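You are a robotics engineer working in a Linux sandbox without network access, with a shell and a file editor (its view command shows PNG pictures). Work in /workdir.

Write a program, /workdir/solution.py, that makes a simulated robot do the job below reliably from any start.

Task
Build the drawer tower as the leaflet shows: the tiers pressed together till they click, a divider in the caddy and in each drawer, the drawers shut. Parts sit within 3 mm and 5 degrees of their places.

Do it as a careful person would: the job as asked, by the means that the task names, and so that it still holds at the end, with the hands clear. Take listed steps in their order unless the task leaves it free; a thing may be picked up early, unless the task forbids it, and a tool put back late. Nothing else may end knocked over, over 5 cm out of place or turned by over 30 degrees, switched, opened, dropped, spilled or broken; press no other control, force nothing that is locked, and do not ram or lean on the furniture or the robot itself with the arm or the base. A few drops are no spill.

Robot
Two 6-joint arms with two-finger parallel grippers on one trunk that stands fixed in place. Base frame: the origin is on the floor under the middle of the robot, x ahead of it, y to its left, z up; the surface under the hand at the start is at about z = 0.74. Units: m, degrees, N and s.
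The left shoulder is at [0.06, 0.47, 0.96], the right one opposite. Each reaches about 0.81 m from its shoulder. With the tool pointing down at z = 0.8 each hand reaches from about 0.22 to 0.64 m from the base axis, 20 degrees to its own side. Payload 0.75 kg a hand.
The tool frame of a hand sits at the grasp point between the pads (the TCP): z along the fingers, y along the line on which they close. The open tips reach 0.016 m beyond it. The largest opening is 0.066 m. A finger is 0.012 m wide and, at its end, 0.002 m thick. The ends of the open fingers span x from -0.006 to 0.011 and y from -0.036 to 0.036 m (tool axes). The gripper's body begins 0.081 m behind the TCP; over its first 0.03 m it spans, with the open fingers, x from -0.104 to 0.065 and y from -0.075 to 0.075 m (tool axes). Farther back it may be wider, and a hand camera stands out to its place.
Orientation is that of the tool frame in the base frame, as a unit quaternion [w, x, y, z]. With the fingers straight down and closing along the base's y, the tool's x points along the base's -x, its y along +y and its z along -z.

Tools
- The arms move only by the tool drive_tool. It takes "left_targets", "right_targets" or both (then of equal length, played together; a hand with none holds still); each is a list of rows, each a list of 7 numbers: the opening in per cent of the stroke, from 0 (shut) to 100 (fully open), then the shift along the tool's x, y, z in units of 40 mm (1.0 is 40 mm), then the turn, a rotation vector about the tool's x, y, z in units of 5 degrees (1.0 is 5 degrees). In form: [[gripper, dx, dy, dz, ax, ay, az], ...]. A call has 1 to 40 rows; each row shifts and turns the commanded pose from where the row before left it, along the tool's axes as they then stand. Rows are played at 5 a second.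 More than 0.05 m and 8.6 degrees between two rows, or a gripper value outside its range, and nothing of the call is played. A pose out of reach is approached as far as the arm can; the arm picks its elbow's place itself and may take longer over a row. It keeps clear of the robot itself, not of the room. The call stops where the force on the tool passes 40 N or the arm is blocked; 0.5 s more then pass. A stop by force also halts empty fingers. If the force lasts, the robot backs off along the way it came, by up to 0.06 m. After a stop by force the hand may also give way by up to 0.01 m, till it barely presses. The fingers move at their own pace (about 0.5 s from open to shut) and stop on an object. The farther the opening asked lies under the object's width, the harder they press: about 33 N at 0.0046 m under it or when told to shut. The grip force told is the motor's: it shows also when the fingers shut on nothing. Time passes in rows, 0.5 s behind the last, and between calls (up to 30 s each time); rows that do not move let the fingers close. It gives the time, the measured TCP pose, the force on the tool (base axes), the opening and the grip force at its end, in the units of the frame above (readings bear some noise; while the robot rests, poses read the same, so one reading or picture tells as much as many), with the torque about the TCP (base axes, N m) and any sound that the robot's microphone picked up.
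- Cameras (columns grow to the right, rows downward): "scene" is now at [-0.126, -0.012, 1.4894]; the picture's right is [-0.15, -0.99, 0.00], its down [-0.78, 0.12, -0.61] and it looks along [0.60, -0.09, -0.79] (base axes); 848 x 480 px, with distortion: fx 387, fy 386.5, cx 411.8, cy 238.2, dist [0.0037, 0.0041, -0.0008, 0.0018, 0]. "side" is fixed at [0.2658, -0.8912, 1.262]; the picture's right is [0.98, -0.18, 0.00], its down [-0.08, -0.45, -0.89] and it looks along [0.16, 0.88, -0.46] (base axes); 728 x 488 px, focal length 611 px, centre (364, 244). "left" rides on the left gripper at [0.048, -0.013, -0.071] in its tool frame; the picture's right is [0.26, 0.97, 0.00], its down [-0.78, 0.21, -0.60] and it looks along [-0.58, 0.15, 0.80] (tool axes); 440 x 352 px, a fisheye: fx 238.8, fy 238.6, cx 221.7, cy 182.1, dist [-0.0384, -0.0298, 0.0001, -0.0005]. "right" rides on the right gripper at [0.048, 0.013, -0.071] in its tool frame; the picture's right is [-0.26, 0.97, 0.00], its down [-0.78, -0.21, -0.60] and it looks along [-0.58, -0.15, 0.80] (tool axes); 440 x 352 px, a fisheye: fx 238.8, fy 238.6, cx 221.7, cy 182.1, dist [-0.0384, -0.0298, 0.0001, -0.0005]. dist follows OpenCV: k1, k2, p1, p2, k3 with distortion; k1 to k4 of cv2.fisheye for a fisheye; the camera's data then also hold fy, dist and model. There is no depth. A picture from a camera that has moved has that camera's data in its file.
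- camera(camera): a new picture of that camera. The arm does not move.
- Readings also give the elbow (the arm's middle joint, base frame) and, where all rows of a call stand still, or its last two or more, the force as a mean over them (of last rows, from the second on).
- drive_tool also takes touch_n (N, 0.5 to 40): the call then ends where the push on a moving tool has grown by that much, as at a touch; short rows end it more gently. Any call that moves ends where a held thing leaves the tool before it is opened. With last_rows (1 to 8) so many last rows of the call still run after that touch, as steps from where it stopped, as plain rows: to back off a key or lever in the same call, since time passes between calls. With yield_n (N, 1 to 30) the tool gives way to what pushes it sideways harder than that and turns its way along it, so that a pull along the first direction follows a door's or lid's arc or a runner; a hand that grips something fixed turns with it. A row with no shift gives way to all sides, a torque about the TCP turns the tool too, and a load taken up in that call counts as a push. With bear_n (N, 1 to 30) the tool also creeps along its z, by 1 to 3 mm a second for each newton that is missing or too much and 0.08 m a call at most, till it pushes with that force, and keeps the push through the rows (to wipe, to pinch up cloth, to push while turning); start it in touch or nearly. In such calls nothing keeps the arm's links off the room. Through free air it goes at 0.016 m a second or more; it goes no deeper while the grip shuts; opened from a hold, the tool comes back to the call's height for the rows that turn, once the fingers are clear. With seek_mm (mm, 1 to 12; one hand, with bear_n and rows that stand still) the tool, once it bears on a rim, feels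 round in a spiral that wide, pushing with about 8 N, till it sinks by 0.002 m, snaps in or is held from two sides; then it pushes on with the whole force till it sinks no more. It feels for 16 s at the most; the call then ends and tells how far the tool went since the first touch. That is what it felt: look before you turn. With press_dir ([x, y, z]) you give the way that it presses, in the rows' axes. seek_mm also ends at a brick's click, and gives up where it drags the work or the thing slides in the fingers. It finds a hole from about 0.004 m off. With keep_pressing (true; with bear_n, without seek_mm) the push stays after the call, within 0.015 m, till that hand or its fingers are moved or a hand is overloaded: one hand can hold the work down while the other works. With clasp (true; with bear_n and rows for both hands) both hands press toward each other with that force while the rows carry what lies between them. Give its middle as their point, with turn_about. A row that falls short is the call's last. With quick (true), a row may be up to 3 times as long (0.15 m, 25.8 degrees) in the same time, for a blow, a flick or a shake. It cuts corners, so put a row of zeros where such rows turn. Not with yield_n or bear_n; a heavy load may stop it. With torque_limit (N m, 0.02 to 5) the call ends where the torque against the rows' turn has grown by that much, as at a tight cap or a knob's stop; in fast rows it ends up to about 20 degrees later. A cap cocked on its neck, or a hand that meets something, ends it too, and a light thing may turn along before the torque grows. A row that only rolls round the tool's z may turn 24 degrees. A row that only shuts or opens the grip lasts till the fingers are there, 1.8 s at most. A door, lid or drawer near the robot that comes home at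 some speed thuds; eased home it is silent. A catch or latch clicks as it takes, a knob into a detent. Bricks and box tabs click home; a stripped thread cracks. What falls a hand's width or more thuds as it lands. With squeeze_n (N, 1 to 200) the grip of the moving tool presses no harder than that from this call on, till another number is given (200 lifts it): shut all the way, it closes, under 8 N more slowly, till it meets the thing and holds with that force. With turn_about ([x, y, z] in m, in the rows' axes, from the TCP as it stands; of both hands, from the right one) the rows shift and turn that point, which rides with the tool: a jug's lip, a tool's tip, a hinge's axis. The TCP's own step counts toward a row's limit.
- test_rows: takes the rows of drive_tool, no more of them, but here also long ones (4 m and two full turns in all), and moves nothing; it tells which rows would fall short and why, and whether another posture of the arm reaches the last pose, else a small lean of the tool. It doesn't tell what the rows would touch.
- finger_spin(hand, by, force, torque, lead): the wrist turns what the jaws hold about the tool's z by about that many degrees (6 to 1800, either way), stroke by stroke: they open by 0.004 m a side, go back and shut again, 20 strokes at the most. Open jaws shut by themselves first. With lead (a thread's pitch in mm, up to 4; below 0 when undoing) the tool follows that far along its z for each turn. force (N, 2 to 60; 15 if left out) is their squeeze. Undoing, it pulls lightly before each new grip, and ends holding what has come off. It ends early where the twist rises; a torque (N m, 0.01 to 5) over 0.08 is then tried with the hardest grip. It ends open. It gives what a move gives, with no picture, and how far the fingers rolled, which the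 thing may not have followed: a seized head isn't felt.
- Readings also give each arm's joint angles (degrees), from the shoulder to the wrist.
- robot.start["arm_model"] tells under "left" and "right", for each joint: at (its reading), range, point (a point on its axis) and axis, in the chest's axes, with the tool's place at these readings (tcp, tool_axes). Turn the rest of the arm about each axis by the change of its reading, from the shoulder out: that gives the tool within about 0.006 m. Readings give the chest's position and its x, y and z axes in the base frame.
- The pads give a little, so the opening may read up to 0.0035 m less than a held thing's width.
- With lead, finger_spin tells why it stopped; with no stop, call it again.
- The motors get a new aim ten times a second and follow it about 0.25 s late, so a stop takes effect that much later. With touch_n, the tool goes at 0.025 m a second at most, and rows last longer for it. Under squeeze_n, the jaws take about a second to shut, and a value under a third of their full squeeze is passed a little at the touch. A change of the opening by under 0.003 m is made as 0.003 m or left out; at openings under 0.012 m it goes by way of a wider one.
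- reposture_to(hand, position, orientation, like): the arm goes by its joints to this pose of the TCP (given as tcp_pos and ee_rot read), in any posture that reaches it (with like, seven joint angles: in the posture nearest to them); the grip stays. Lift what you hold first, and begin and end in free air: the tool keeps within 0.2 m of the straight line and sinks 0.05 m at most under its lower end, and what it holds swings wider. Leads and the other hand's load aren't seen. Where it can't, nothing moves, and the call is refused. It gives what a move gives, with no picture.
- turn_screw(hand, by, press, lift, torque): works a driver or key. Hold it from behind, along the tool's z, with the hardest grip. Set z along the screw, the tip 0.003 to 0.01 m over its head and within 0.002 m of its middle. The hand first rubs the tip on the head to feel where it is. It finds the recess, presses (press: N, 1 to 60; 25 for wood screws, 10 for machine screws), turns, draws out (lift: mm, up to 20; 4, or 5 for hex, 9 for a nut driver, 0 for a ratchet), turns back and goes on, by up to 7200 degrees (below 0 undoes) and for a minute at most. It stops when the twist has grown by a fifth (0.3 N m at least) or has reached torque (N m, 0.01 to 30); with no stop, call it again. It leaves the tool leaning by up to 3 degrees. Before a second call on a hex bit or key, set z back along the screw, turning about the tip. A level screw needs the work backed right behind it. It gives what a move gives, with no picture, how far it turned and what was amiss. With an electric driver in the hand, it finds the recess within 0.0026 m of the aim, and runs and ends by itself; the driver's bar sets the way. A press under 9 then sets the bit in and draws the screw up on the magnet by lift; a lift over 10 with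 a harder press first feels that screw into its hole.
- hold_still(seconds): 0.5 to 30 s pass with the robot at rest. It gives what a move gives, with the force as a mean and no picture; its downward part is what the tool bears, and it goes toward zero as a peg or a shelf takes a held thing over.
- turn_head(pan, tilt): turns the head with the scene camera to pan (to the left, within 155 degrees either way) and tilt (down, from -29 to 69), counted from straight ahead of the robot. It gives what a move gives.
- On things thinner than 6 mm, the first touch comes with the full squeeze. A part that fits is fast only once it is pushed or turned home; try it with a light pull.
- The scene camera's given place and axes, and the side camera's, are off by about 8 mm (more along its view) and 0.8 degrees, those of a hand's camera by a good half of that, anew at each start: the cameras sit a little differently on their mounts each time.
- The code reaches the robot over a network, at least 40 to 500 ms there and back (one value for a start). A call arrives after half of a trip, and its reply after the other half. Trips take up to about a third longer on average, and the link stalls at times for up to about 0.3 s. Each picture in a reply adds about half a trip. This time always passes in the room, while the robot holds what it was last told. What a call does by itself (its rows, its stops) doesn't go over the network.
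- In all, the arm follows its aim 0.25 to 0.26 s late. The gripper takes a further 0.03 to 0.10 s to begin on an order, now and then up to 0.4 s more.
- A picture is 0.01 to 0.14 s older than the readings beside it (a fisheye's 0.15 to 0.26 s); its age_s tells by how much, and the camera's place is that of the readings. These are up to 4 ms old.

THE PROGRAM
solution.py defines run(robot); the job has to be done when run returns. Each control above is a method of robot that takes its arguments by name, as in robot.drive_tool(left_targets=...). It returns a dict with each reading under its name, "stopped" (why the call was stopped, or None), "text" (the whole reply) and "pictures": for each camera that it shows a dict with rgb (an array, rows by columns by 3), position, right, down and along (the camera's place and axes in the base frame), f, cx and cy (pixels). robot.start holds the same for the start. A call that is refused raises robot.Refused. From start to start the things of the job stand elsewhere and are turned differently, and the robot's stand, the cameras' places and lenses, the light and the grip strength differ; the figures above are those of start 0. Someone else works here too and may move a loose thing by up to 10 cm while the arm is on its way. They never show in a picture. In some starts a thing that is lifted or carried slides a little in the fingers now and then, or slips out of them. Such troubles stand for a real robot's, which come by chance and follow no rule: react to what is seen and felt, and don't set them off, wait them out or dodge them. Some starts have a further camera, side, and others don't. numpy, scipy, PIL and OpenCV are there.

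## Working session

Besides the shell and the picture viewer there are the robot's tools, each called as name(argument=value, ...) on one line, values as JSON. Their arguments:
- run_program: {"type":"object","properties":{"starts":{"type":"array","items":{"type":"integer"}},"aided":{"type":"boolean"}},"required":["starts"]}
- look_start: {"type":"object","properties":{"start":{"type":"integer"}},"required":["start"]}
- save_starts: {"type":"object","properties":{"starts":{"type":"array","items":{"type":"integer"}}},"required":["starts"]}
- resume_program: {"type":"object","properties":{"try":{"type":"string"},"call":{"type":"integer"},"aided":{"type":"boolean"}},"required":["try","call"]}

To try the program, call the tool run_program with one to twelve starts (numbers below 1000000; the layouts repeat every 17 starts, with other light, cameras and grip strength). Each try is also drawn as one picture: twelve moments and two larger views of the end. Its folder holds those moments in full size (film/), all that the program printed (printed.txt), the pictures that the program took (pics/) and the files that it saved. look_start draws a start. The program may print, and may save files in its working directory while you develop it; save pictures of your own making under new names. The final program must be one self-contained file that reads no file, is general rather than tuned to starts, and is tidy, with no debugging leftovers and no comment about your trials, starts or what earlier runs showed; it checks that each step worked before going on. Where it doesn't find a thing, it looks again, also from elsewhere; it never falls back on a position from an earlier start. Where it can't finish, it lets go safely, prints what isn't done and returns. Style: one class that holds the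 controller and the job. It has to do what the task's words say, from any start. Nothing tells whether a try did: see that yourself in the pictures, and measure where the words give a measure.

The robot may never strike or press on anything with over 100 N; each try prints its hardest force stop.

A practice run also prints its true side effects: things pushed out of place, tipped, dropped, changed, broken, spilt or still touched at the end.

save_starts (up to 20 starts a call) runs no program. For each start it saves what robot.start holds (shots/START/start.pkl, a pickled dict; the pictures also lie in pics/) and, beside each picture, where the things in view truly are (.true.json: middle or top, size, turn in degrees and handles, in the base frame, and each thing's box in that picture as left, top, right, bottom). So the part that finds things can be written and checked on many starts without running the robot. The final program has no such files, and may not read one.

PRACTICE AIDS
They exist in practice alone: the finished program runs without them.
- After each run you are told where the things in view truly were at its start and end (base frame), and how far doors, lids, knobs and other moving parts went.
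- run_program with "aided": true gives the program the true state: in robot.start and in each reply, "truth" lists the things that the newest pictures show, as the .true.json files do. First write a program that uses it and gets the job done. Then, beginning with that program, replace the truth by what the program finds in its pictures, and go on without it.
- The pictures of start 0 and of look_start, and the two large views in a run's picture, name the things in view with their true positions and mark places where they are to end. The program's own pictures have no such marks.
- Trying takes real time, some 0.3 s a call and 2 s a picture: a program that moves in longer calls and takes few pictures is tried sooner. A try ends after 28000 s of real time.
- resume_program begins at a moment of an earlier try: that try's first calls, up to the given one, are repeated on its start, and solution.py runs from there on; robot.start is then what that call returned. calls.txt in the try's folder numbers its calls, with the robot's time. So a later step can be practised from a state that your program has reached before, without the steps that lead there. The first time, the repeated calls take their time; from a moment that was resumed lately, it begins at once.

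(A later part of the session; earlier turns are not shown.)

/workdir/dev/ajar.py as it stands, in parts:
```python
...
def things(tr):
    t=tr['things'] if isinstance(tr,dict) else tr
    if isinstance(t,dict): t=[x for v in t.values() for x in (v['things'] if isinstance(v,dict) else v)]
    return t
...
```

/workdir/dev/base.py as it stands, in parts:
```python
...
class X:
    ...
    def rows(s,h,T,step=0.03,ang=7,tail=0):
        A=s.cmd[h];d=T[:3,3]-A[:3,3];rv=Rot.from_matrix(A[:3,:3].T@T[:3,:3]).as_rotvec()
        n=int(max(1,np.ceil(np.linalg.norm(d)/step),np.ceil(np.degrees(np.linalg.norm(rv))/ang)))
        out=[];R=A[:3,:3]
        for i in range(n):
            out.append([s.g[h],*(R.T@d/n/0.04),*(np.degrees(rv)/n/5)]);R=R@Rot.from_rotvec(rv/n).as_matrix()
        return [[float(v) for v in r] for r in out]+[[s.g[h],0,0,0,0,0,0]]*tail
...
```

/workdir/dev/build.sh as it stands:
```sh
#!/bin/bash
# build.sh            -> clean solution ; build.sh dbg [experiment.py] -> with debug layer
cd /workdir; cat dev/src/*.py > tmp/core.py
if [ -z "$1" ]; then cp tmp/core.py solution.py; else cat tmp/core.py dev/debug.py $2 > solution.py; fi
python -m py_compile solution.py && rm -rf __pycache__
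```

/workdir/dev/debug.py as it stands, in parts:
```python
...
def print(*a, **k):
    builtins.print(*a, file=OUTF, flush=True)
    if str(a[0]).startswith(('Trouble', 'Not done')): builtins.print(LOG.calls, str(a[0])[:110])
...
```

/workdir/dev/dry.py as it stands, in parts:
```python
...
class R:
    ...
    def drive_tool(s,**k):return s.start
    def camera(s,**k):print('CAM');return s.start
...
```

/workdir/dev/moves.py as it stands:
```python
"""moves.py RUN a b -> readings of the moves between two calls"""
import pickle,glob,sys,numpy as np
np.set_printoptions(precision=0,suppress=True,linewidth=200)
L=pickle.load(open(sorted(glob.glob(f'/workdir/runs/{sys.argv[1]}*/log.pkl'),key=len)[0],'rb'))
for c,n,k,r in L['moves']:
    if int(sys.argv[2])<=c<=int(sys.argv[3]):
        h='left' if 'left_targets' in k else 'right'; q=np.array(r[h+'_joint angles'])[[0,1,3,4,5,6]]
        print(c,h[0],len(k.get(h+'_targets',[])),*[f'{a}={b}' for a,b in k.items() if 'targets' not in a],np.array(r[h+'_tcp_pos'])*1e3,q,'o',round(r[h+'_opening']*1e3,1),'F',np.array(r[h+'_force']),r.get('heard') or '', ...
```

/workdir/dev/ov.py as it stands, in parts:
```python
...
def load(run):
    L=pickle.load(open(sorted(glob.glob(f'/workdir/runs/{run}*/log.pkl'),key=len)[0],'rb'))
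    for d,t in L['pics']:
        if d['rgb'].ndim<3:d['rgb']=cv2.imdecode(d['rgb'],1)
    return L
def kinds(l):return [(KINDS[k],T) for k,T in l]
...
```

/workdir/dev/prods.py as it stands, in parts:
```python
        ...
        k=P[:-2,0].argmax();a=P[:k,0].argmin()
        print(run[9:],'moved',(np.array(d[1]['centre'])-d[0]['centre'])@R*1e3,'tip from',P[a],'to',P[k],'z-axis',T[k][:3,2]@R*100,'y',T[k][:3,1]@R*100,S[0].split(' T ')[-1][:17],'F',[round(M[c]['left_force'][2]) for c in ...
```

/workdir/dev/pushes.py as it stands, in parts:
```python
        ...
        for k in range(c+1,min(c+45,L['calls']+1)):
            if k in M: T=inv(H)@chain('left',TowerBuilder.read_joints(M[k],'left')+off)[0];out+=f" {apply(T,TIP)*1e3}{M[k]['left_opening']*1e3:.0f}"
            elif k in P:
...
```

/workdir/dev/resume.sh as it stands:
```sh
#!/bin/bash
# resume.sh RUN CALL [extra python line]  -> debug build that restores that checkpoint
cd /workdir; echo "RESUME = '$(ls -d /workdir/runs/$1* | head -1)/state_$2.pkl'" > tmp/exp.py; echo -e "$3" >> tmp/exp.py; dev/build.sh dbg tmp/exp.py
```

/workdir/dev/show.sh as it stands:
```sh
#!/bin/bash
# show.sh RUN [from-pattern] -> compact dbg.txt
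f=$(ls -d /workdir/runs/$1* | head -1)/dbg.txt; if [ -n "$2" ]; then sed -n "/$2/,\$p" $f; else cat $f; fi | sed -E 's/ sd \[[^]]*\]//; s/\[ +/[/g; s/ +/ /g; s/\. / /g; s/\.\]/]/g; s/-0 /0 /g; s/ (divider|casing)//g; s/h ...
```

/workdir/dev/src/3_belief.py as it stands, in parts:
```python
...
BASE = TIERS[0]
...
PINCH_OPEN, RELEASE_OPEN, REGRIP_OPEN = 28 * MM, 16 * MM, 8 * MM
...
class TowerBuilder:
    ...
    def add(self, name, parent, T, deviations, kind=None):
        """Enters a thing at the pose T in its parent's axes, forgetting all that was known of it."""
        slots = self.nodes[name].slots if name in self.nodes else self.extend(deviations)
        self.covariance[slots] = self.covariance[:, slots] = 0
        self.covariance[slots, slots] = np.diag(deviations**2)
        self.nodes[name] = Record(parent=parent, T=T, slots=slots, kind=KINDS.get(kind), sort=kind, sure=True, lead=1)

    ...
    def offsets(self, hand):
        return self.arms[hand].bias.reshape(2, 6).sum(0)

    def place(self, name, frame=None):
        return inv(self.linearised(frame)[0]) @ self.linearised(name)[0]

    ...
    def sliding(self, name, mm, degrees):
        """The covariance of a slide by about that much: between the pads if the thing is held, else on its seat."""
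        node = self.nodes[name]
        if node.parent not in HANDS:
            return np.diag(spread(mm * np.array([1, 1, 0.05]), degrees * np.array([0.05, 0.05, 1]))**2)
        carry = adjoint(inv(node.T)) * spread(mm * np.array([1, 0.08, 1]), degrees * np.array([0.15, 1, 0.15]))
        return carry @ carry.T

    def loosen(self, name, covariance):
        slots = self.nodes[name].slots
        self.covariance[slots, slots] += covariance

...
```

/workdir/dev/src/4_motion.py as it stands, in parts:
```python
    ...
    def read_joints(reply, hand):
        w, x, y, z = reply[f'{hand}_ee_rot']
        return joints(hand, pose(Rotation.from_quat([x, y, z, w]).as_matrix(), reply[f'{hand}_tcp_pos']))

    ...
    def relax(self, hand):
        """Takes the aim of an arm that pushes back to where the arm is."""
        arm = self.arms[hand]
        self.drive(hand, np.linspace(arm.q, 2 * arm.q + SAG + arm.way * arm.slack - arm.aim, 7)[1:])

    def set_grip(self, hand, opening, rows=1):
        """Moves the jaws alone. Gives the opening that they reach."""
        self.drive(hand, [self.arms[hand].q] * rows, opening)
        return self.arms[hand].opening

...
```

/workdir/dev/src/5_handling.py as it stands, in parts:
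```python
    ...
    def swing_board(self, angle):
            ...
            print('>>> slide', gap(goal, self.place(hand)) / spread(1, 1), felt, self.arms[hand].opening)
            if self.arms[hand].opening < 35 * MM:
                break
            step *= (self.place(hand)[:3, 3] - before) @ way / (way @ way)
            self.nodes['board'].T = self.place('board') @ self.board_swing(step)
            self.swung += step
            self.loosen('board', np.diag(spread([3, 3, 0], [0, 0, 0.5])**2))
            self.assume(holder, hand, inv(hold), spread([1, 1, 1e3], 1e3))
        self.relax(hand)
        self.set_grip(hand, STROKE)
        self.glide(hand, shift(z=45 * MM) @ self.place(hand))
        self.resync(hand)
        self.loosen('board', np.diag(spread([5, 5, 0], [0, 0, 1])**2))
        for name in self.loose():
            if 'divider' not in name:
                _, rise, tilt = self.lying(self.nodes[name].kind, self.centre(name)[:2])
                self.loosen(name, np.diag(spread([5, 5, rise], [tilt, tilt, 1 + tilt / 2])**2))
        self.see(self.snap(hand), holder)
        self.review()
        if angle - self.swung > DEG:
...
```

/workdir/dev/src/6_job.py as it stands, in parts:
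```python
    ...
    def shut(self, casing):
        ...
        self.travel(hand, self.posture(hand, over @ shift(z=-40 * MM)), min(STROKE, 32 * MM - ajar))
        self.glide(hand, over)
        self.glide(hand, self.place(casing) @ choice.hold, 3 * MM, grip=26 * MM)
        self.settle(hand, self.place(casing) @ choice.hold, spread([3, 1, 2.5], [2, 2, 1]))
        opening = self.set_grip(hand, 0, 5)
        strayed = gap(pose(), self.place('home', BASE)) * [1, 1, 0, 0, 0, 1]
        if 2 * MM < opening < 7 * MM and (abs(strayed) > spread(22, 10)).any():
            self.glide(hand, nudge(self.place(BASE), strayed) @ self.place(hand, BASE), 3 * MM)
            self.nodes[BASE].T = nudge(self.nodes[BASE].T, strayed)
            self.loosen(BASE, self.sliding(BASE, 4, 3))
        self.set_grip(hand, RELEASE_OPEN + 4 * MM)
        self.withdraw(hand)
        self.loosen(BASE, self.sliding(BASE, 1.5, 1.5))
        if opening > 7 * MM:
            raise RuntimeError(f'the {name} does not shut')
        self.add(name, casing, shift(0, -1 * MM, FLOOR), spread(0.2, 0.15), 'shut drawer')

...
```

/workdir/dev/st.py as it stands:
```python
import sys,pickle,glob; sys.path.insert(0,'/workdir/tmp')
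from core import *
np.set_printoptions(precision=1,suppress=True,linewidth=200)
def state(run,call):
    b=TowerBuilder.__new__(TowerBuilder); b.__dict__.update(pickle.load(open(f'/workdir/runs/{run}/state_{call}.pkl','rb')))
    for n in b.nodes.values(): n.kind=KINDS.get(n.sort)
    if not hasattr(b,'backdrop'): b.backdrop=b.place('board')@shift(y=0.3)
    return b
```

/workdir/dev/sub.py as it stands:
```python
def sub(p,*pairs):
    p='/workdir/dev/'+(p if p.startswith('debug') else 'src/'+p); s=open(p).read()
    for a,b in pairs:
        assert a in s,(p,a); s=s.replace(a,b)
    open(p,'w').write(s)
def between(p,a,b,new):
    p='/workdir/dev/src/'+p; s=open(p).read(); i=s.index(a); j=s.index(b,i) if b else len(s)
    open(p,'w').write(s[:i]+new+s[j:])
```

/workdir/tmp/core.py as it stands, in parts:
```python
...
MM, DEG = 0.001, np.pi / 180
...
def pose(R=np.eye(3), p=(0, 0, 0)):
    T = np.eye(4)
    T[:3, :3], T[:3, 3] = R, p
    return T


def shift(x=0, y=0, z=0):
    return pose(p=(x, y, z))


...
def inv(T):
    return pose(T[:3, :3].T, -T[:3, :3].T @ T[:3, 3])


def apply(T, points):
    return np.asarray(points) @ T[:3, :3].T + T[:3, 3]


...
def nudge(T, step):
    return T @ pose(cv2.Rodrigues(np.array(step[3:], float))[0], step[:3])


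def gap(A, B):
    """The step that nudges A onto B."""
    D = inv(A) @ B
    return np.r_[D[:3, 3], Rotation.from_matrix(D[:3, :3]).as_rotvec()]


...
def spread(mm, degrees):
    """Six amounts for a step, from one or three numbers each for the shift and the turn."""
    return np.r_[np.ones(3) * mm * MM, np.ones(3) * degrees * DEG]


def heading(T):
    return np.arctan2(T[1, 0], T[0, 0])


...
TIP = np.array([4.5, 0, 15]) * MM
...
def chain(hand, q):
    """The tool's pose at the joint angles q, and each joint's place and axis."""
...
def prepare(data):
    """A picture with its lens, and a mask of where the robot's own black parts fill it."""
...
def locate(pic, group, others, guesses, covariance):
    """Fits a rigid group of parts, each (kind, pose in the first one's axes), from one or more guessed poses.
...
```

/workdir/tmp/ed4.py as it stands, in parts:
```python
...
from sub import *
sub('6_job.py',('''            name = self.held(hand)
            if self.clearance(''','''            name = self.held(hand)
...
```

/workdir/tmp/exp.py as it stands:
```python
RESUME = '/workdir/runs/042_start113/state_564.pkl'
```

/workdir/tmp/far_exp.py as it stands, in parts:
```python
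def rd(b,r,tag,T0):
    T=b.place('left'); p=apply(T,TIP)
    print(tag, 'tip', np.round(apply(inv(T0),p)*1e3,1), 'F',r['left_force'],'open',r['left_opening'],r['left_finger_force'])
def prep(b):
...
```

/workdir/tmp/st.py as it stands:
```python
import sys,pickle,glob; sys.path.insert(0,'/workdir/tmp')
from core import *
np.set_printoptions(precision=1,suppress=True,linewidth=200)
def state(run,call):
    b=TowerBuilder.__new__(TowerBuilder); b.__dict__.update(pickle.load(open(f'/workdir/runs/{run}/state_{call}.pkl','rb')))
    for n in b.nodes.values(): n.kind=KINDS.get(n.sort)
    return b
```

```bash
cd /workdir && cat dev/ajar.py | head -30; cat > tmp/a.py <<'EOF'
import pickle,numpy as np
L=pickle.load(open('runs/046_start123/log.pkl','rb')); prev=None
for i,(d,t) in enumerate(L['pics']):
    if i<90 or not t: continue
    t=t.get('things',t) if isinstance(t,dict) else t
    if isinstance(t,dict): t=[x for v in t.values() for x in (v['things'] if isinstance(v,dict) else v)]
    c=[x for x in t if 'teal' in x['name']]; dr=[x for x in t if 'cream' in x['name'] and x['centre'][2]>.86]
    if c and dr:
        a=np.radians(c[0]['yaw']); y=round((np.array(dr[0]['centre'])-c[0]['centre'])[:2]@[np.sin(a),-np.cos(a)]*1e3-13)
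        if prev is None or abs(y-prev)>1: print(i,y,end='; '); prev=y
EOF
python tmp/a.py; echo; W=150 dev/show.sh 046_start123 "== add_drawer \['teal" | sed -n '/release/,/swing/p' | head -12 | cut -c1-130;  W=150 dev/show.sh 046_start123 "== add_divider \['teal" | grep -E '^> c' | awk '{printf "%s ", $0; if (NR%3==0) print ""}' | sed 's/off \[[^]]*\]//g; s/rel//g' | head -14
```

```text
"""ajar.py RUN..: true offsets of drawers from their casings over time."""
import sys; sys.path.insert(0,'/workdir/dev')
from ov import *
def things(tr):
    t=tr['things'] if isinstance(tr,dict) else tr
    if isinstance(t,dict): t=[x for v in t.values() for x in (v['things'] if isinstance(v,dict) else v)]
    return t
if __name__=='__main__':
  for run in sys.argv[1:]:
    L=pickle.load(open(f'/workdir/runs/{run}/log.pkl','rb'))
    for tier in TIERS[:3]:
        out=[];last=None
        for k,(d,tr) in enumerate(L['pics']):
            if not tr:continue
            a=[t for t in things(tr) if all(w in t['name'] for w in tier.split())]
            if not a:continue
            a=a[0]
            for b in things(tr):
                r=(np.array(b['centre'])-a['centre'])@turn('z',a['yaw']*DEG)[:3,:3]*1e3 if 'centre' in b else [99]*3
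                if 'drawer' in b['name'] and 'casing' not in b['name'] and abs(r[0])<5 and abs(r[2])<8 and -30<r[1]<0:
                    if last is None or abs(r[1]-last)>.5: out.append(f'p{k}:{-r[1]:.0f}');last=r[1]
        print(run,tier,' '.join(out))
96 403; 97 135; 98 129; 99 126; 100 102; 101 68; 102 22; 103 19; 202 17; 302 15; 368 13; 474 11; 548 8; 
- c435 release ['drawer 2', 'teal']
- c437 shut ['teal']
== add_divider ['teal']: call 446 t 911.7
 c448 p103 f255 scene white: ok 0.63/107 s23 [6.4 -18.5 0.1 0.1 -0.2 -1.3] 
 c448 p103 f256 scene caddy: ok 0.73/51 s0 [0 0 0 0 0 0] T [-0.6 -0.1 0.5] -0.1 0.1/0
- c448 fit_divider ['drawer 2']
- c448 swing_board []
- c1669 release ['purple 3', 'board']
 c1673 p619 f1599 left purple 3: ok 0.43/44 0.42/44 s0 [-0.2 -1.1 -0.1 0 0 0.2] T [2.8 -15.4 13.8] 0.1 0.0/90
Not done: the in the teal, putting the board back, the caddy on the teal, the in the caddy, shutting the drawers.
== end: call 1675 t 2423.4
cpu 189.84143245 pics 620
> c493  [-11 -0.1 53.5 -1.1 -0.3 -0.4]  > c497  [1.4 -2.1 47 -0.8 -0.7 0.1]  > c506  [-0.5 0.2 37.1 0.6 0.3 -0.4]  
> c514  [0 4.2 20.6 0.2 -0.1 -0.1]  > c517  [-0.4 9.1 18.4 0 -0.3 -0.2]  > c520  [0.2 8.3 52.7 -0.3 -0.7 -0.4]  
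> c524  [0.8 -1.4 48.5 -0.7 0 0 ]  > c533  [1.2 -1.8 35.7 -0.2 0.3 0.1]  > c542  [0.2 4.2 22.8 0.1 0.3 0 ]  
> c545  [-0.5 7.2 19.3 -0.5 0.2 -0.1]  > c548  [-0.8 8 50.5 -0.6 0.1 0 ]  > c551  [1.6 -2.3 50.5 -1.3 0.7 0 ]  
> c560  [0.3 -2.3 35.3 0.5 0.3 0.2]  > c566  [1.2 2.4 20.7 0 0 -0.1]  > c569  [0 8.4 20.9 0 0.3 -0.5]  
> c572  [0.5 8.8 53.1 -0.3 -0.1 -0.6]  > c576  [-1.4 -1 47.7 -1.5 0.8 0.5]  > c582  [-0.3 0.3 35.2 -0.9 0.9 -0.1]  
> c588  [-1.1 3.6 20.9 -0.1 0.3 0.1]  > c591  [-1.4 8.2 21 -0.2 0 0.1]  > c594  [-1.8 9 53 -0.3 -0.2 0.3]  
> c597  [1.7 -0.6 48.5 -0.7 0 -0.1]  > c602  [0.9 -0.7 35.4 -0.1 0.5 0.2]  > c610  [0.7 4.6 21 0 0 0.4]  
> c613  [-0.4 8.7 20.4 0.2 0.4 0.4]  > c616  [0.9 9.3 54 -0.1 -0.2 -0.1]  > c619  [-0.8 -2.5 47.2 -0.2 -0.4 0.3]  
> c625  [-1.8 -3.1 36.3 0.2 0.2 -0.2]  > c634  [-0.2 3.5 22 0.4 -0.1 0.3]  > c637  [-1.3 8.5 20.6 0.4 -0.3 0.4]  
> c640  [0.1 9.3 51.5 -0.1 -0.5 0.6]  > c652  [-1.8 -1.7 52.2 -1.4 -0.6 -0.5]  > c655  [0.1 -1.4 48.4 -1.6 -1.1 0.3]  
> c664  [0 -1.4 34.5 0.4 0 -0.2]  > c668  [-0.4 3.1 21.1 -0.3 0.1 0 ]  > c671  [-0.5 7.6 20.2 -0.7 -0.2 0 ]  
> c674  [1.3 6.4 52.5 -0.8 -0.6 0 ]  > c677  [-0.6 -0.4 49.3 -0.9 0.8 0.1]  > c686  [0.6 -2 33.6 -0.7 1 0.1]  
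> c690  [0.9 4.1 22.2 0.4 -0.2 -0.1]  > c693  [-0.6 8.3 18.9 0.2 -0.3 0.1]  > c696  [-0.7 8 52.3 0.4 -0.7 0.2]  
```

```bash
cd /workdir && python dev/moves.py 046_start123 433 448 | cut -c1-200; sed -n 176,236p dev/src/1_geometry.py | grep -n "CASING\|DRAWER" ; sed -n 220,256p dev/src/1_geometry.py; W=150 dev/show.sh 046_start123 "== add_drawer \['teal" | sed -n '1,/release/p' | tail -8 | cut -c1-140
```

```text
434 l 12 [440.  56. 883.] [47. 48. 49.  1. 83. 47.] o 2.2 F [-14.  15.  -2.]  
436 l 1 [440.  56. 883.] [47. 48. 49.  1. 83. 47.] o 16.0 F [ 6. -6.  1.]  
437 l 6 [439.  55. 932.] [47. 47. 40.  1. 92. 47.] o 16.0 F [-13.  15.  -4.]  
438 r 26 [ 326. -440. 1081.] [  7. -28. 114.  -1.  78.   7.] o 64.0 F [7. 1. 6.]  
439 l 7 [400.  46. 932.] [51. 42. 51.  1. 88. 51.] o 51.8 F [-2.  2.  2.]  
440 l 6 [402.  42. 892.] [51. 44. 55.  1. 81. 51.] o 51.8 F [ 2. -1.  4.]  
441 l 3 [401.  35. 891.] [52. 45. 52.  1. 83. 52.] o 25.9 F [-12.  16.  -2.]  
442 l 1 [401.  33. 892.] [52. 46. 51.  2. 83. 52.] o 26.2 F [-6.  9.  1.]  
443 l 5 [400.  32. 892.] [52. 46. 51.  2. 83. 52.] o 4.2 F [-12.  14.  -1.]  
444 l 8 [398.  50. 892.] [50. 41. 59.  2. 79. 50.] o 3.8 F [ 14. -18.  -1.]  
445 l 1 [401.  54. 892.] [50. 41. 60.  2. 79. 50.] o 19.8 F [ 12. -16.  -1.]  
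446 l 6 [402.  55. 939.] [50. 40. 53.  2. 88. 50.] o 19.8 F [ 1. -1. -6.]  
447 l 31 [ 325.  441. 1083.] [  7. -28. 114.  -1.  78.   7.] o 19.8 F [ 6. -2.  5.]  
51:CASING = SEAT + [block(-46, -43.5, -58, 58, 2.5, 46), block(43.5, 46, -58, 58, 2.5, 46),
55:DRAWER = [block(-42, 42, -58, 53, 0, 2.5), block(-42, -40, -58, 53, 2.5, 34), block(40, 42, -58, 53, 2.5, 34),
59:CASING_WALLS = [(0, 56.75, 46, 0)] + [(x, y, 46, 90) for x in (-44.75, 44.75) for y in (0, -20, 20)]


# Each part has its origin in the middle of its seat, with -y to its front and z up.
TIER, PLUG, FLOOR = 46 * MM, 5 * MM, 2.5 * MM
PLUG_CORNER = shift(42.8 * MM, 54.8 * MM, -PLUG)
SEAT = [block(-46, 46, -58, 58, 0, 2.5), block(-42.8, 42.8, -54.8, 54.8, -5, 0)]
CASING = SEAT + [block(-46, -43.5, -58, 58, 2.5, 46), block(43.5, 46, -58, 58, 2.5, 46),
                 block(-43.5, 43.5, 55.5, 58, 2.5, 46), block(-43.5, 43.5, -58, -55, 40, 46)]
CADDY = SEAT + [block(-46, -43.5, -58, 58, 2.5, 36, 62), block(43.5, 46, -58, 58, 2.5, 36, 62),
                block(-43.5, 43.5, 55.5, 58, 2.5, 61.4, 62), block(-43.5, 43.5, -58, -55.5, 2.5, 36, 36.6)]
DRAWER = [block(-42, 42, -58, 53, 0, 2.5), block(-42, -40, -58, 53, 2.5, 34), block(40, 42, -58, 53, 2.5, 34),
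          block(-40, 40, 51, 53, 2.5, 34), block(-45, 45, -60.4, -58, 0, 40)]
KNOB = [block(-5.5, 5.5, -76.5, -68, 14.5, 25.5), block(-3, 3, -68, -60.4, 17, 23)]
KNOB_FRONT = np.array([0, -77.5, 22.5]) * MM  # of a shut drawer, in its casing's axes
CASING_WALLS = [(0, 56.75, 46, 0)] + [(x, y, 46, 90) for x in (-44.75, 44.75) for y in (0, -20, 20)]

# Colours are ranges of (log brightness, log red/green, log blue/green) against the grey of the board.
WHITE = ((0.14, 9), (-0.05, 0.09), (-0.09, 0.05))
KINDS = {
    'white casing': make_kind(CASING, [], WHITE, CASING_WALLS),
    'pink casing': make_kind(CASING, [], ((-0.5, 9), (0.28, 9), (-0.08, 0.2)), CASING_WALLS),
    'teal casing': make_kind(CASING, [], ((-9, 9), (-9, -0.18), (-0.2, 0.2)), CASING_WALLS),
    'caddy': make_kind(CADDY, ribs(43.5, 8, 42.5), WHITE,
                       [(0, 56.75, 62, 0), (0, -56.75, 36, 0)]
                       + [(x, y, 49 + 0.224 * y, 90) for x in (-44.75, 44.75) for y in (-18, 32)]),
    'drawer': make_kind(DRAWER, ribs(40, 1, 30.5) + KNOB, ((0.08, 9), (0.03, 0.17), (-0.26, -0.09)),
                        [(x, -59.2, 40, 0) for x in (-21, 21)] + [(0, 52, 34, 0)]
                        + [(x, y, 34, 90) for x in (-41, 41) for y in (-22, 24)]),
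    'shut drawer': make_kind(DRAWER[-1:], DRAWER[:-1] + ribs(40, 1, 30.5) + KNOB, None, []),
    'purple divider': make_kind([block(-38.5, 38.5, -1.5, 1.5, 0, 29)], [], ((-9, 0), (0.08, 9), (0.17, 9)),
                                [(x, 0, 29, 0) for x in (0, -15, 15)]),
    'yellow divider': make_kind([block(-42.5, 42.5, -1.5, 1.5, 0, 46)], [], ((-9, 9), (0, 0.3), (-9, -0.58)),
                                [(x, 0, 46, 0) for x in (0, -15, 15)]),
    'holder': make_kind([block(-25, 25, y, y + 8, 0, 12) for y in (-9.7, 1.7)], [block(-44, 44, -3, 3, 0, 1.9)], None,
                        [(0, 0, 12, 90)]),
}
BOARD = np.array([0.37, 0.165])
> c430 rel [0.7 -103.5 2.1 0 0.3 0.3] off [-0.1 -0.3 -0.1]
 c433 p101 f249 right white: ok 0.78/184 s1 [0.1 -0.1 -0.8 0.2 0.1 0.1] T [-0.9 1.7 0.3] 0.0 0.1/0
 c433 p101 f250 right drawer 2: ok 0.61/67 0.61/66 s1 [0 -0.7 0.9 -0.1 -0.7 0.2] T [-0.4 1.4 0 ] 0.2 0.5/0
> c433 rel [-0.3 -69.3 3.1 0.1 -0.5 0.2] off [-0.4 -0.1 0.7]
 c435 p102 f252 right white: ok 0.78/173 s1 [-0.2 0 0.1 0 0.1 0 ] T [-1 1.4 0.3] -0.0 0.1/0
 c435 p102 f253 right drawer 2: ok 0.69/68 0.69/69 s7 [1.4 2.9 3.1 0.7 1.1 -0.8] T [-2.7 -1.5 1.2] -0.8 0.9/0
> c435 rel [0.6 -20.2 5.5 0.5 0.8 -0.9] off [1.7 2.8 1.9]
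- c435 release ['drawer 2', 'teal']
```

```bash
cd /workdir && cat > tmp/a.py <<'EOF'
import sys,re; sys.path.insert(0,'dev')
from ajar import *
from st import state
L=pickle.load(open('runs/046_start123/log.pkl','rb'))
for i in (97,100,101,102,103):
    print(i,[(x['name'][:9],x['centre'],x['yaw'],x['tilt']) for x in things(L['pics'][i][1]) if 'centre' in x and x['centre'][2]>.85 and 'leaf' not in x['name']])
b=state('046_start123',446); print(b.place('home')[:3,3]*1e3,heading(b.place('home'))/DEG,b.place(BASE)[:3,3]*1e3,heading(b.place(BASE))/DEG,b.offsets('left')/DEG)
for c,n,k,r in L['moves']:
    if 439<=c<=446:
        T=chain('left',b.read_joints(r,'left')+b.offsets('left'))[0]; print(c,apply(T,TIP)*1e3,heading(T)/DEG)
out=[]
for d in sorted(glob.glob('runs/04[26]_*')):
    L=pickle.load(open(d+'/log.pkl','rb')); txt=open(d+'/dbg.txt').read()
    for m in re.finditer(r'- c(\d+) shut',txt):
        c=int(m[1])
        for cc,n,k,r in L['moves']:
            if cc>c and n=='drive_tool':
                h=list(k)[0].split('_')[0]; rows=k[h+'_targets']
                if len(rows)==5 and rows[-1][0]==0 and rows[0][0]>0: out.append(round(r[h+'_opening']*1e3,1)); break
print(np.unique(np.round(np.array(out)*2)/2,return_counts=True))
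EOF
python tmp/a.py
```

```text
97 [('small cre', [0.416, 0.131, 0.89], -179.0, 1), ('teal casi', [0.415, -0.017, 0.871], -179.0, 0)]
100 [('small cre', [0.415, 0.09, 0.873], -180.0, 0), ('teal casi', [0.416, -0.025, 0.871], -180.0, 0)]
101 [('small cre', [0.416, 0.056, 0.873], -180.0, 0), ('teal casi', [0.416, -0.025, 0.871], -180.0, 0)]
102 [('small cre', [0.417, 0.01, 0.874], 180.0, 0), ('teal casi', [0.416, -0.025, 0.871], -180.0, 0)]
103 [('small cre', [0.414, 0.05, 0.873], 179.0, 0), ('teal casi', [0.413, 0.018, 0.871], 179.0, 0)]
[418.7  -1.  757.6] -179.95348832997388 [418.7  -1.  757.8] -179.95348929929244 [-0.4  0.  -0.3  1.2  0.6 -0.4]
439 [395.1  46.8 918.1] -179.84407664876832
440 [397.6  42.9 878.6] -179.86897287010797
441 [396.3  35.8 877.6] -179.7236384335243
442 [395.9  33.8 878.7] -179.9498011267274
443 [395.6  32.9 878.9] 179.93795514236436
444 [393.4  51.4 878.8] 179.5132539505845
445 [396.6  54.6 878.6] 179.96914736626118
446 [397.2  56.4 925.2] 179.79725214421947
(array([2. , 3. , 3.5, 4. , 4.5, 5. , 5.5]), array([ 1,  4, 29, 81, 16,  4,  1]))
```

```bash
cd /workdir && cat > tmp/a.py <<'EOF'
import sys,re; sys.path.insert(0,'dev')
from ajar import *
from st import state
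L=pickle.load(open('runs/046_start123/log.pkl','rb'))
for i in (102,103):
    print(i,[(x['name'][:9],x['centre'][1:]) for x in things(L['pics'][i][1]) if 'centre' in x and abs(x['centre'][0]-.415)<.02])
b=state('046_start123',446)
for d in L['drives']:
    if d[0]==447:
        print([np.round(apply(chain('left',q+b.offsets('left'))[0],TIP)*1e3).tolist() for q in d[5][:8]])
for c,n,k,r in L['moves']:
    if 443<=c<=447: print(c,r['t'],r['left_force'],r['left_wrist_torque'],r['left_finger_force'],r['left_opening'],r.get('heard'))
# all drags back
for d in sorted(glob.glob('runs/04[26]_*')+glob.glob('runs/039_*')):
    L=pickle.load(open(d+'/log.pkl','rb')); txt=open(d+'/dbg.txt').read()
    for m in re.finditer(r"- c(\d+) shut \['(\w+)[^\n]*\n(?:[^\n]*\n){0,3}?  c\d+ p(\d+) f\d+ scene white casing: \w+ [^\[]*(\[[^\]]*\])",txt):
        c=int(m[1]); mv=[x for x in L['moves'] if x[0]>c and x[1]=='drive_tool']
        for j,(cc,n,k,r) in enumerate(mv):
            h=list(k)[0].split('_')[0]; rows=k[h+'_targets']
            if len(rows)==5 and rows[-1][0]==0 and rows[0][0]>0:
                if mv[j+1][2][h+'_targets'][-1][0]==0: print(d[-12:],m[2],np.round((np.array(mv[j+1][3][h+'_tcp_pos'])-r[h+'_tcp_pos'])*1e3),re.sub(' +',' ',m[4]))
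                break
EOF
python tmp/a.py
```

```text
102 [('small cre', [-0.011, 0.781]), ('low purpl', [-0.024, 0.778]), ('small cre', [-0.011, 0.827]), ('low purpl', [-0.025, 0.825]), ('small cre', [0.01, 0.874]), ('pink casi', [-0.025, 0.825]), ('teal casi', [-0.025, 0.871]), ('white cas', [-0.025, 0.778])]
103 [('small cre', [0.033, 0.781]), ('low purpl', [0.019, 0.778]), ('small cre', [0.034, 0.827]), ('low purpl', [0.021, 0.825]), ('small cre', [0.05, 0.873]), ('pink casi', [0.018, 0.825]), ('teal casi', [0.018, 0.871])]
[[404.0, 69.0, 935.0], [409.0, 82.0, 944.0], [415.0, 95.0, 953.0], [419.0, 109.0, 962.0], [423.0, 122.0, 971.0], [426.0, 136.0, 979.0], [429.0, 150.0, 987.0], [431.0, 164.0, 995.0]]
443 906.3 [-11.8, 14.2, -0.9] [0.09, -0.24, -0.03] 33.1 0.0042 None
444 908.6 [14.4, -18.0, -0.6] [0.31, 0.2, -0.01] 33.1 0.0038 None
445 909.8 [12.1, -15.8, -0.7] [0.07, 0.12, 0.02] 0.1 0.0198 None
446 911.7 [1.2, -1.3, -6.3] [-0.1, -0.22, 0.02] 0.0 0.0198 None
447 918.7 [6.4, -2.1, 5.1] [-0.03, 0.22, 0.02] 0.0 0.0198 None
042_start102 pink [-2. 24.  0.] [ 2.9 4.4 0.2 -0.1 -0. -0.9]
042_start102 teal [-8. 26. -0.] [ 2.9 4.2 0. -0.1 -0.1 0. ]
042_start103 white [-2. 21.  0.] [ 2.2 3.7 0.3 0. -0.1 -0.5]
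042_start103 teal [-4. 28.  0.] [ 5.9 6. 0.2 0. -0.4 0. ]
042_start104 pink [-8. 27.  0.] [ 1.7 3. 0.1 -0. -0. 0.4]
042_start104 teal [ 2. 18.  0.] [ 2.7 5.4 0. 0. -0.1 -0.2]
042_start105 pink [-11.  24.   0.] [0.7 5.3 0.1 0. 0. 0.2]
042_start105 teal [-3. 19.  0.] [ 3.7 6.2 0.3 -0.1 -0. -0.7]
042_start106 white [-2. 22. -0.] [ 1. 6.2 0.4 0. -0.1 0.2]
042_start106 pink [-5. 57. -0.] [ 4. 5.3 0.4 -0. -0.2 0.4]
042_start106 teal [-3. 26. -0.] [ 4.5 -22.4 0.1 0.1 -0.1 0.7]
042_start112 pink [-4. 29. -0.] [ 0.1 -13. -0. 0. -0.1 3.4]
042_start113 pink [-3. 21. -1.] [ 0.8 -13.5 -0.2 0. -0.1 2.3]
042_start114 white [-7. 21.  0.] [ 1.9 2.3 0.3 0. -0. -1.1]
042_start114 pink [-4. 21. -0.] [ 1.2 5.3 -0.1 0.1 -0. -0.7]
042_start114 teal [-6. 23. -0.] [ 5.4 -11.6 -0.1 0.2 -0. -2.2]
042_start115 pink [-6. 23.  0.] [ 3.9 3.8 0. -0.1 0. -0.5]
042_start115 teal [-3. 24.  0.] [ 4.3 4.9 -0.1 0. -0.1 -0.7]
042_start116 pink [-10.  30.  -1.] [ 0.4 4.2 0.2 -0.1 -0.1 -0.2]
042_start116 teal [-2. 34. -0.] [ 2.2 6.6 -0.1 -0.2 0.2 -1. ]
042_start117 white [-2. 24. -0.] [ 2.7 4.1 0.4 0. -0. -0.3]
042_start117 pink [-2. 21. -0.] [ 5.2 6.9 -0. -0.1 -0.2 -0.7]
042_start117 teal [-3. 20. -1.] [ 4.6 7.6 -0.1 -0. -0.1 -0.1]
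042_start118 white [-2. 22. -0.] [ 1.2 3.6 0.4 -0. -0. -0.5]
042_start118 pink [-2. 31.  0.] [ 3.2 3.7 0.3 -0.1 -0.2 -0.6]
046_start119 pink [-2. 22. -0.] [ 2.3 4.6 0.1 -0. -0.1 -0.4]
046_start121 pink [-2. 22. -0.] [ 4.3 5.5 0. -0.1 -0.1 -1.5]
046_start121 teal [-6. 28. -1.] [ 2.7 4.6 -0. 0.2 -0.2 -0.4]
046_start122 pink [ 7. 31.  0.] [ 3.1 7. 0.1 -0. -0.1 -0.3]
046_start122 teal [-8. 30. -0.] [ 3.1 5.1 0.4 0.3 -0.3 -0.3]
046_start123 pink [-6. 23. -0.] [ 4.6 4.8 0.1 -0. -0.1 0.2]
046_start123 teal [-2. 19. -0.] [ 6.4 -18.5 0.1 0.1 -0.2 -1.3]
046_start124 pink [-6. 30. -0.] [ 3.4 2.6 0.5 0. -0.1 -0.3]
046_start124 teal [-1. 25. -0.] [ 3.2 -19.1 -0. 0.2 0. -1.3]
046_start126 pink [-14.  25.  -0.] [ 1.6 5.1 -0. 0.2 -0.1 -0. ]
046_start126 teal [-7. 23. -0.] [ 5.1 6.6 0.1 0.2 -0.2 -0.7]
046_start127 pink [-5. 23.  0.] [ 3.6 5.4 -0. -0.1 -0.1 0.7]
046_start127 teal [-3. 19. -0.] [ 6.4 -20.3 0.2 0.1 -0.1 0.9]
046_start128 pink [ 3. 26. -0.] [ 3. -7.4 0.2 -0. -0.2 4. ]
046_start130 pink [-2. 20. -0.] [ 3.2 5.2 0.1 -0.1 -0. -0.3]
046_start130 teal [-7. 25.  0.] [-0.2 2.9 0. 0.1 -0. -0.3]
046_start131 pink [-2. 28.  0.] [ 3.7 5.8 0.1 0.1 -0.1 1. ]
046_start131 teal [-6. 23.  0.] [ 4.6 4.6 -0.2 0.3 -0.1 -1.5]
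046_start135 pink [-4. 27.  0.] [ 2.8 5.7 0.4 -0. -0.2 -0.2]
046_start135 teal [-3. 30. -0.] [ 1.6 4.6 -0.1 -0.2 -0.1 0.4]
```

```bash
cd /workdir && cat > tmp/x.txt <<'EOF'
def experiment(b):
    L=pickle.load(open('/workdir/runs/046_start123/log.pkl','rb'))
    def tell(tag):
        t=b.robot.camera(camera='scene')['truth']; t=t['things'] if isinstance(t,dict) else t
        print(tag,[(x['name'][:5],x['centre'][1:],x['tilt']) for x in t if 'centre' in x and abs(x['centre'][0]-.415)<.02 and 'low' not in x['name']])
    tell(442)
    for c,n,k,r in L['moves']:
        if 443<=c<=447:
            rows=k['left_targets']
            for part in ([rows[:3],rows[3:]] if c>445 else [rows]):
                r=b.robot.drive_tool(left_targets=part); tell((c,r['left_tcp_pos'][1:]))
EOF
dev/resume.sh 046_start123 446; cat tmp/x.txt >> solution.py
```

```text
(no output)
```

resume_program(try="046_start123", call=442, aided=true)

```text
start 123: the program ran to its end; ended at 923 s after 15 calls; force stops 0; side effects: none; picture: runs/047_start123/film.png
truly, at the start (base frame, m): small cream drawer middle [0.431, 0.183, 0.773], turned -89.0 degrees; low purple divider middle [0.553, 0.169, 0.767], turned -92.0 degrees; small cream drawer middle [0.426, 0.362, 0.773], turned 139.0 degrees; low purple divider middle [0.601, 0.167, 0.767], turned -92.0 degrees; small cream drawer middle [0.591, 0.404, 0.77], turned -169.0 degrees; low purple divider middle [0.649, 0.165, 0.767], turned -92.0 degrees; tall yellow divider middle [0.59, -0.143, 0.776], turned -92.0 degrees; pink casing middle [0.383, -0.272, 0.778], turned -178.0 degrees; teal casing middle [0.405, -0.03, 0.778], turned -69.0 degrees; white brush caddy middle [0.582, -0.323, 0.786],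 turned -144.0 degrees; grey work board middle [0.507, 0.016, 0.752], turned -92.0 degrees; white casing middle [0.552, 0.014, 0.778], turned -92.0 degrees
truly, at the end (base frame, m): small cream drawer middle [0.412, 0.034, 0.781], turned 179.0 degrees; low purple divider middle [0.413, 0.021, 0.778], turned -1.0 degrees; small cream drawer middle [0.411, 0.034, 0.827], turned 179.0 degrees; low purple divider middle [0.411, 0.021, 0.825], turned -1.0 degrees; small cream drawer middle [0.412, 0.036, 0.873], turned 179.0 degrees; low purple divider middle [0.649, 0.165, 0.767], turned -92.0 degrees; tall yellow divider middle [0.59, -0.143, 0.776], turned -92.0 degrees; pink casing middle [0.412, 0.02, 0.825], turned 179.0 degrees; teal casing middle [0.412, 0.02, 0.871], turned 179.0 degrees; white brush caddy middle [0.582, -0.323, 0.786], turned -144.0 degrees
```

```bash
cd /workdir && cat runs/047_start123/dbg.txt | tr -d "'" | cut -c1-220
```

```text
442 [(small, [-0.011, 0.781], 0), (small, [-0.011, 0.827], 0), (small, [-0.002, 0.873], 0), (pink , [-0.025, 0.825], 0), (teal , [-0.025, 0.871], 0), (white, [-0.025, 0.778], 0)]
(443, [0.0319, 0.8926]) [(small, [-0.011, 0.781], 0), (small, [-0.012, 0.827], 0), (small, [-0.013, 0.873], 0), (pink , [-0.026, 0.825], 0), (teal , [-0.026, 0.871], 0), (white, [-0.026, 0.778], 0)]
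(444, [0.0503, 0.8923]) [(small, [0.003, 0.783], 2), (small, [0.004, 0.829], 2), (small, [0.005, 0.875], 2), (pink , [-0.01, 0.826], 2), (teal , [-0.008, 0.873], 2), (white, [-0.012, 0.78], 2)]
(445, [0.0547, 0.8906]) [(small, [0.004, 0.781], 0), (small, [0.002, 0.827], 0), (small, [0.002, 0.873], 0), (pink , [-0.011, 0.825], 0), (teal , [-0.011, 0.871], 0), (white, [-0.011, 0.778], 0)]
(446, [0.0551, 0.9092]) [(small, [0.024, 0.792], 10), (small, [0.015, 0.838], 10), (small, [0.007, 0.883], 10), (pink , [0.002, 0.833], 10), (teal , [-0.006, 0.878], 10), (white, [0.01, 0.787], 10)]
(446, [0.0551, 0.9414]) [(small, [0.034, 0.781], 0), (small, [0.034, 0.827], 0), (small, [0.036, 0.873], 0), (pink , [0.02, 0.825], 0), (teal , [0.02, 0.871], 0), (white, [0.02, 0.778], 0)]
(447, [0.0945, 0.9697]) [(small, [0.034, 0.781], 0), (small, [0.034, 0.827], 0), (small, [0.036, 0.873], 0), (pink , [0.02, 0.825], 0), (teal , [0.02, 0.871], 0), (white, [0.02, 0.778], 0)]
(447, [0.4409, 1.0842]) [(small, [0.034, 0.781], 0), (small, [0.034, 0.827], 0), (small, [0.036, 0.873], 0), (pink , [0.02, 0.825], 0), (teal , [0.02, 0.871], 0)]
== end: call 461 t 922.8
cpu 0.297971561 pics 0
```

```bash
cd /workdir && cat > tmp/e.py <<'EOF'
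import sys; sys.path.insert(0,'dev')
from sub import *
sub('6_job.py',('''            self.nodes[BASE].T = nudge(self.nodes[BASE].T, strayed)
            self.loosen(BASE, self.sliding(BASE, 4, 3))
        self.set_grip(hand, RELEASE_OPEN + 4 * MM)''','''            self.relax(hand)
            self.nodes[BASE].T = nudge(self.nodes[BASE].T, 0.8 * strayed)
            self.loosen(BASE, self.sliding(BASE, 4, 3))
        self.set_grip(hand, 40 * MM, 3)'''))
EOF
python tmp/e.py; dev/build.sh dbg; cat > tmp/a.py <<'EOF'
import sys,re; sys.path.insert(0,'dev')
from ajar import *
for run,rng in (('046_start123',list(range(263,330))+list(range(800,1500,37))),('046_start127',range(0,400,2)),('046_start122',range(0,400,2))):
    L=pickle.load(open(f'runs/{run}/log.pkl','rb')); out={}; done=set()
    for i in rng:
        if i>=len(L['fits']): break
        f=L['fits'][i]; names=[k for k,_ in f['group']]
        if f['T'] is None or f['pic'] in done or not names.count('shut drawer') or names.count('shut drawer')*2!=len(names): continue
        done.add(f['pic']); d,tr=L['pics'][f['pic']]; pic=prepare({**d,'rgb':cv2.imdecode(d['rgb'],1)})
        if not pic.fisheye: continue
        g=kinds(f['group']); j=max((j for j in range(len(g)) if names[j]=='shut drawer'),key=lambda j:g[j][1][2,3]); T=f['T']@g[j][1]
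        r=locate(pic,[(g[j][0],pose())],kinds(f['others'])+[(k,f['T']@l) for n,(k,l) in enumerate(g) if n!=j],[T@shift(y=-6*MM)],np.diag(spread([1.3,10,1.3],.8)**2))
        side='own' if inv(f['T'])[1,3]<.06 else 'obs'
        if r: out.setdefault(side,[]).append(f"{-gap(T,r.T)[1]*1e3:.0f}({r.score*100:.0f})")
    for k,v in out.items(): print(run,k,' '.join(v[:30]))
EOF
python tmp/a.py
```

```text
046_start123 obs 19(77) 15(45) 16(49) 6(17) 16(52) 7(17) 16(55) 10(43) 6(59)
046_start123 own 19(78) 19(85) 18(84) 18(81) 18(81) 20(84) 18(82) 18(83) 18(83) 18(80) 18(86) 18(84) 14(83) 12(83) 13(86) 11(83)
046_start127 own 8(9) -1(51) 0(68) 0(68) 0(66) 1(72) 1(71) 0(71) -1(76) 3(80) 3(79) 4(19) 2(51) -0(71)
046_start127 obs 3(38) 5(42) 3(50) 2(41) 2(44)
046_start122 obs 3(43) 2(52) 3(49) 3(46) 8(22) 3(40) 3(38) 4(43) 6(6) 5(5)
046_start122 own 0(62) 0(64) 0(63) 0(56) 1(65) 1(61) 1(65) 1(66) 0(68) 3(60) 3(86) 3(85) 3(86) 8(13) -0(63)
```

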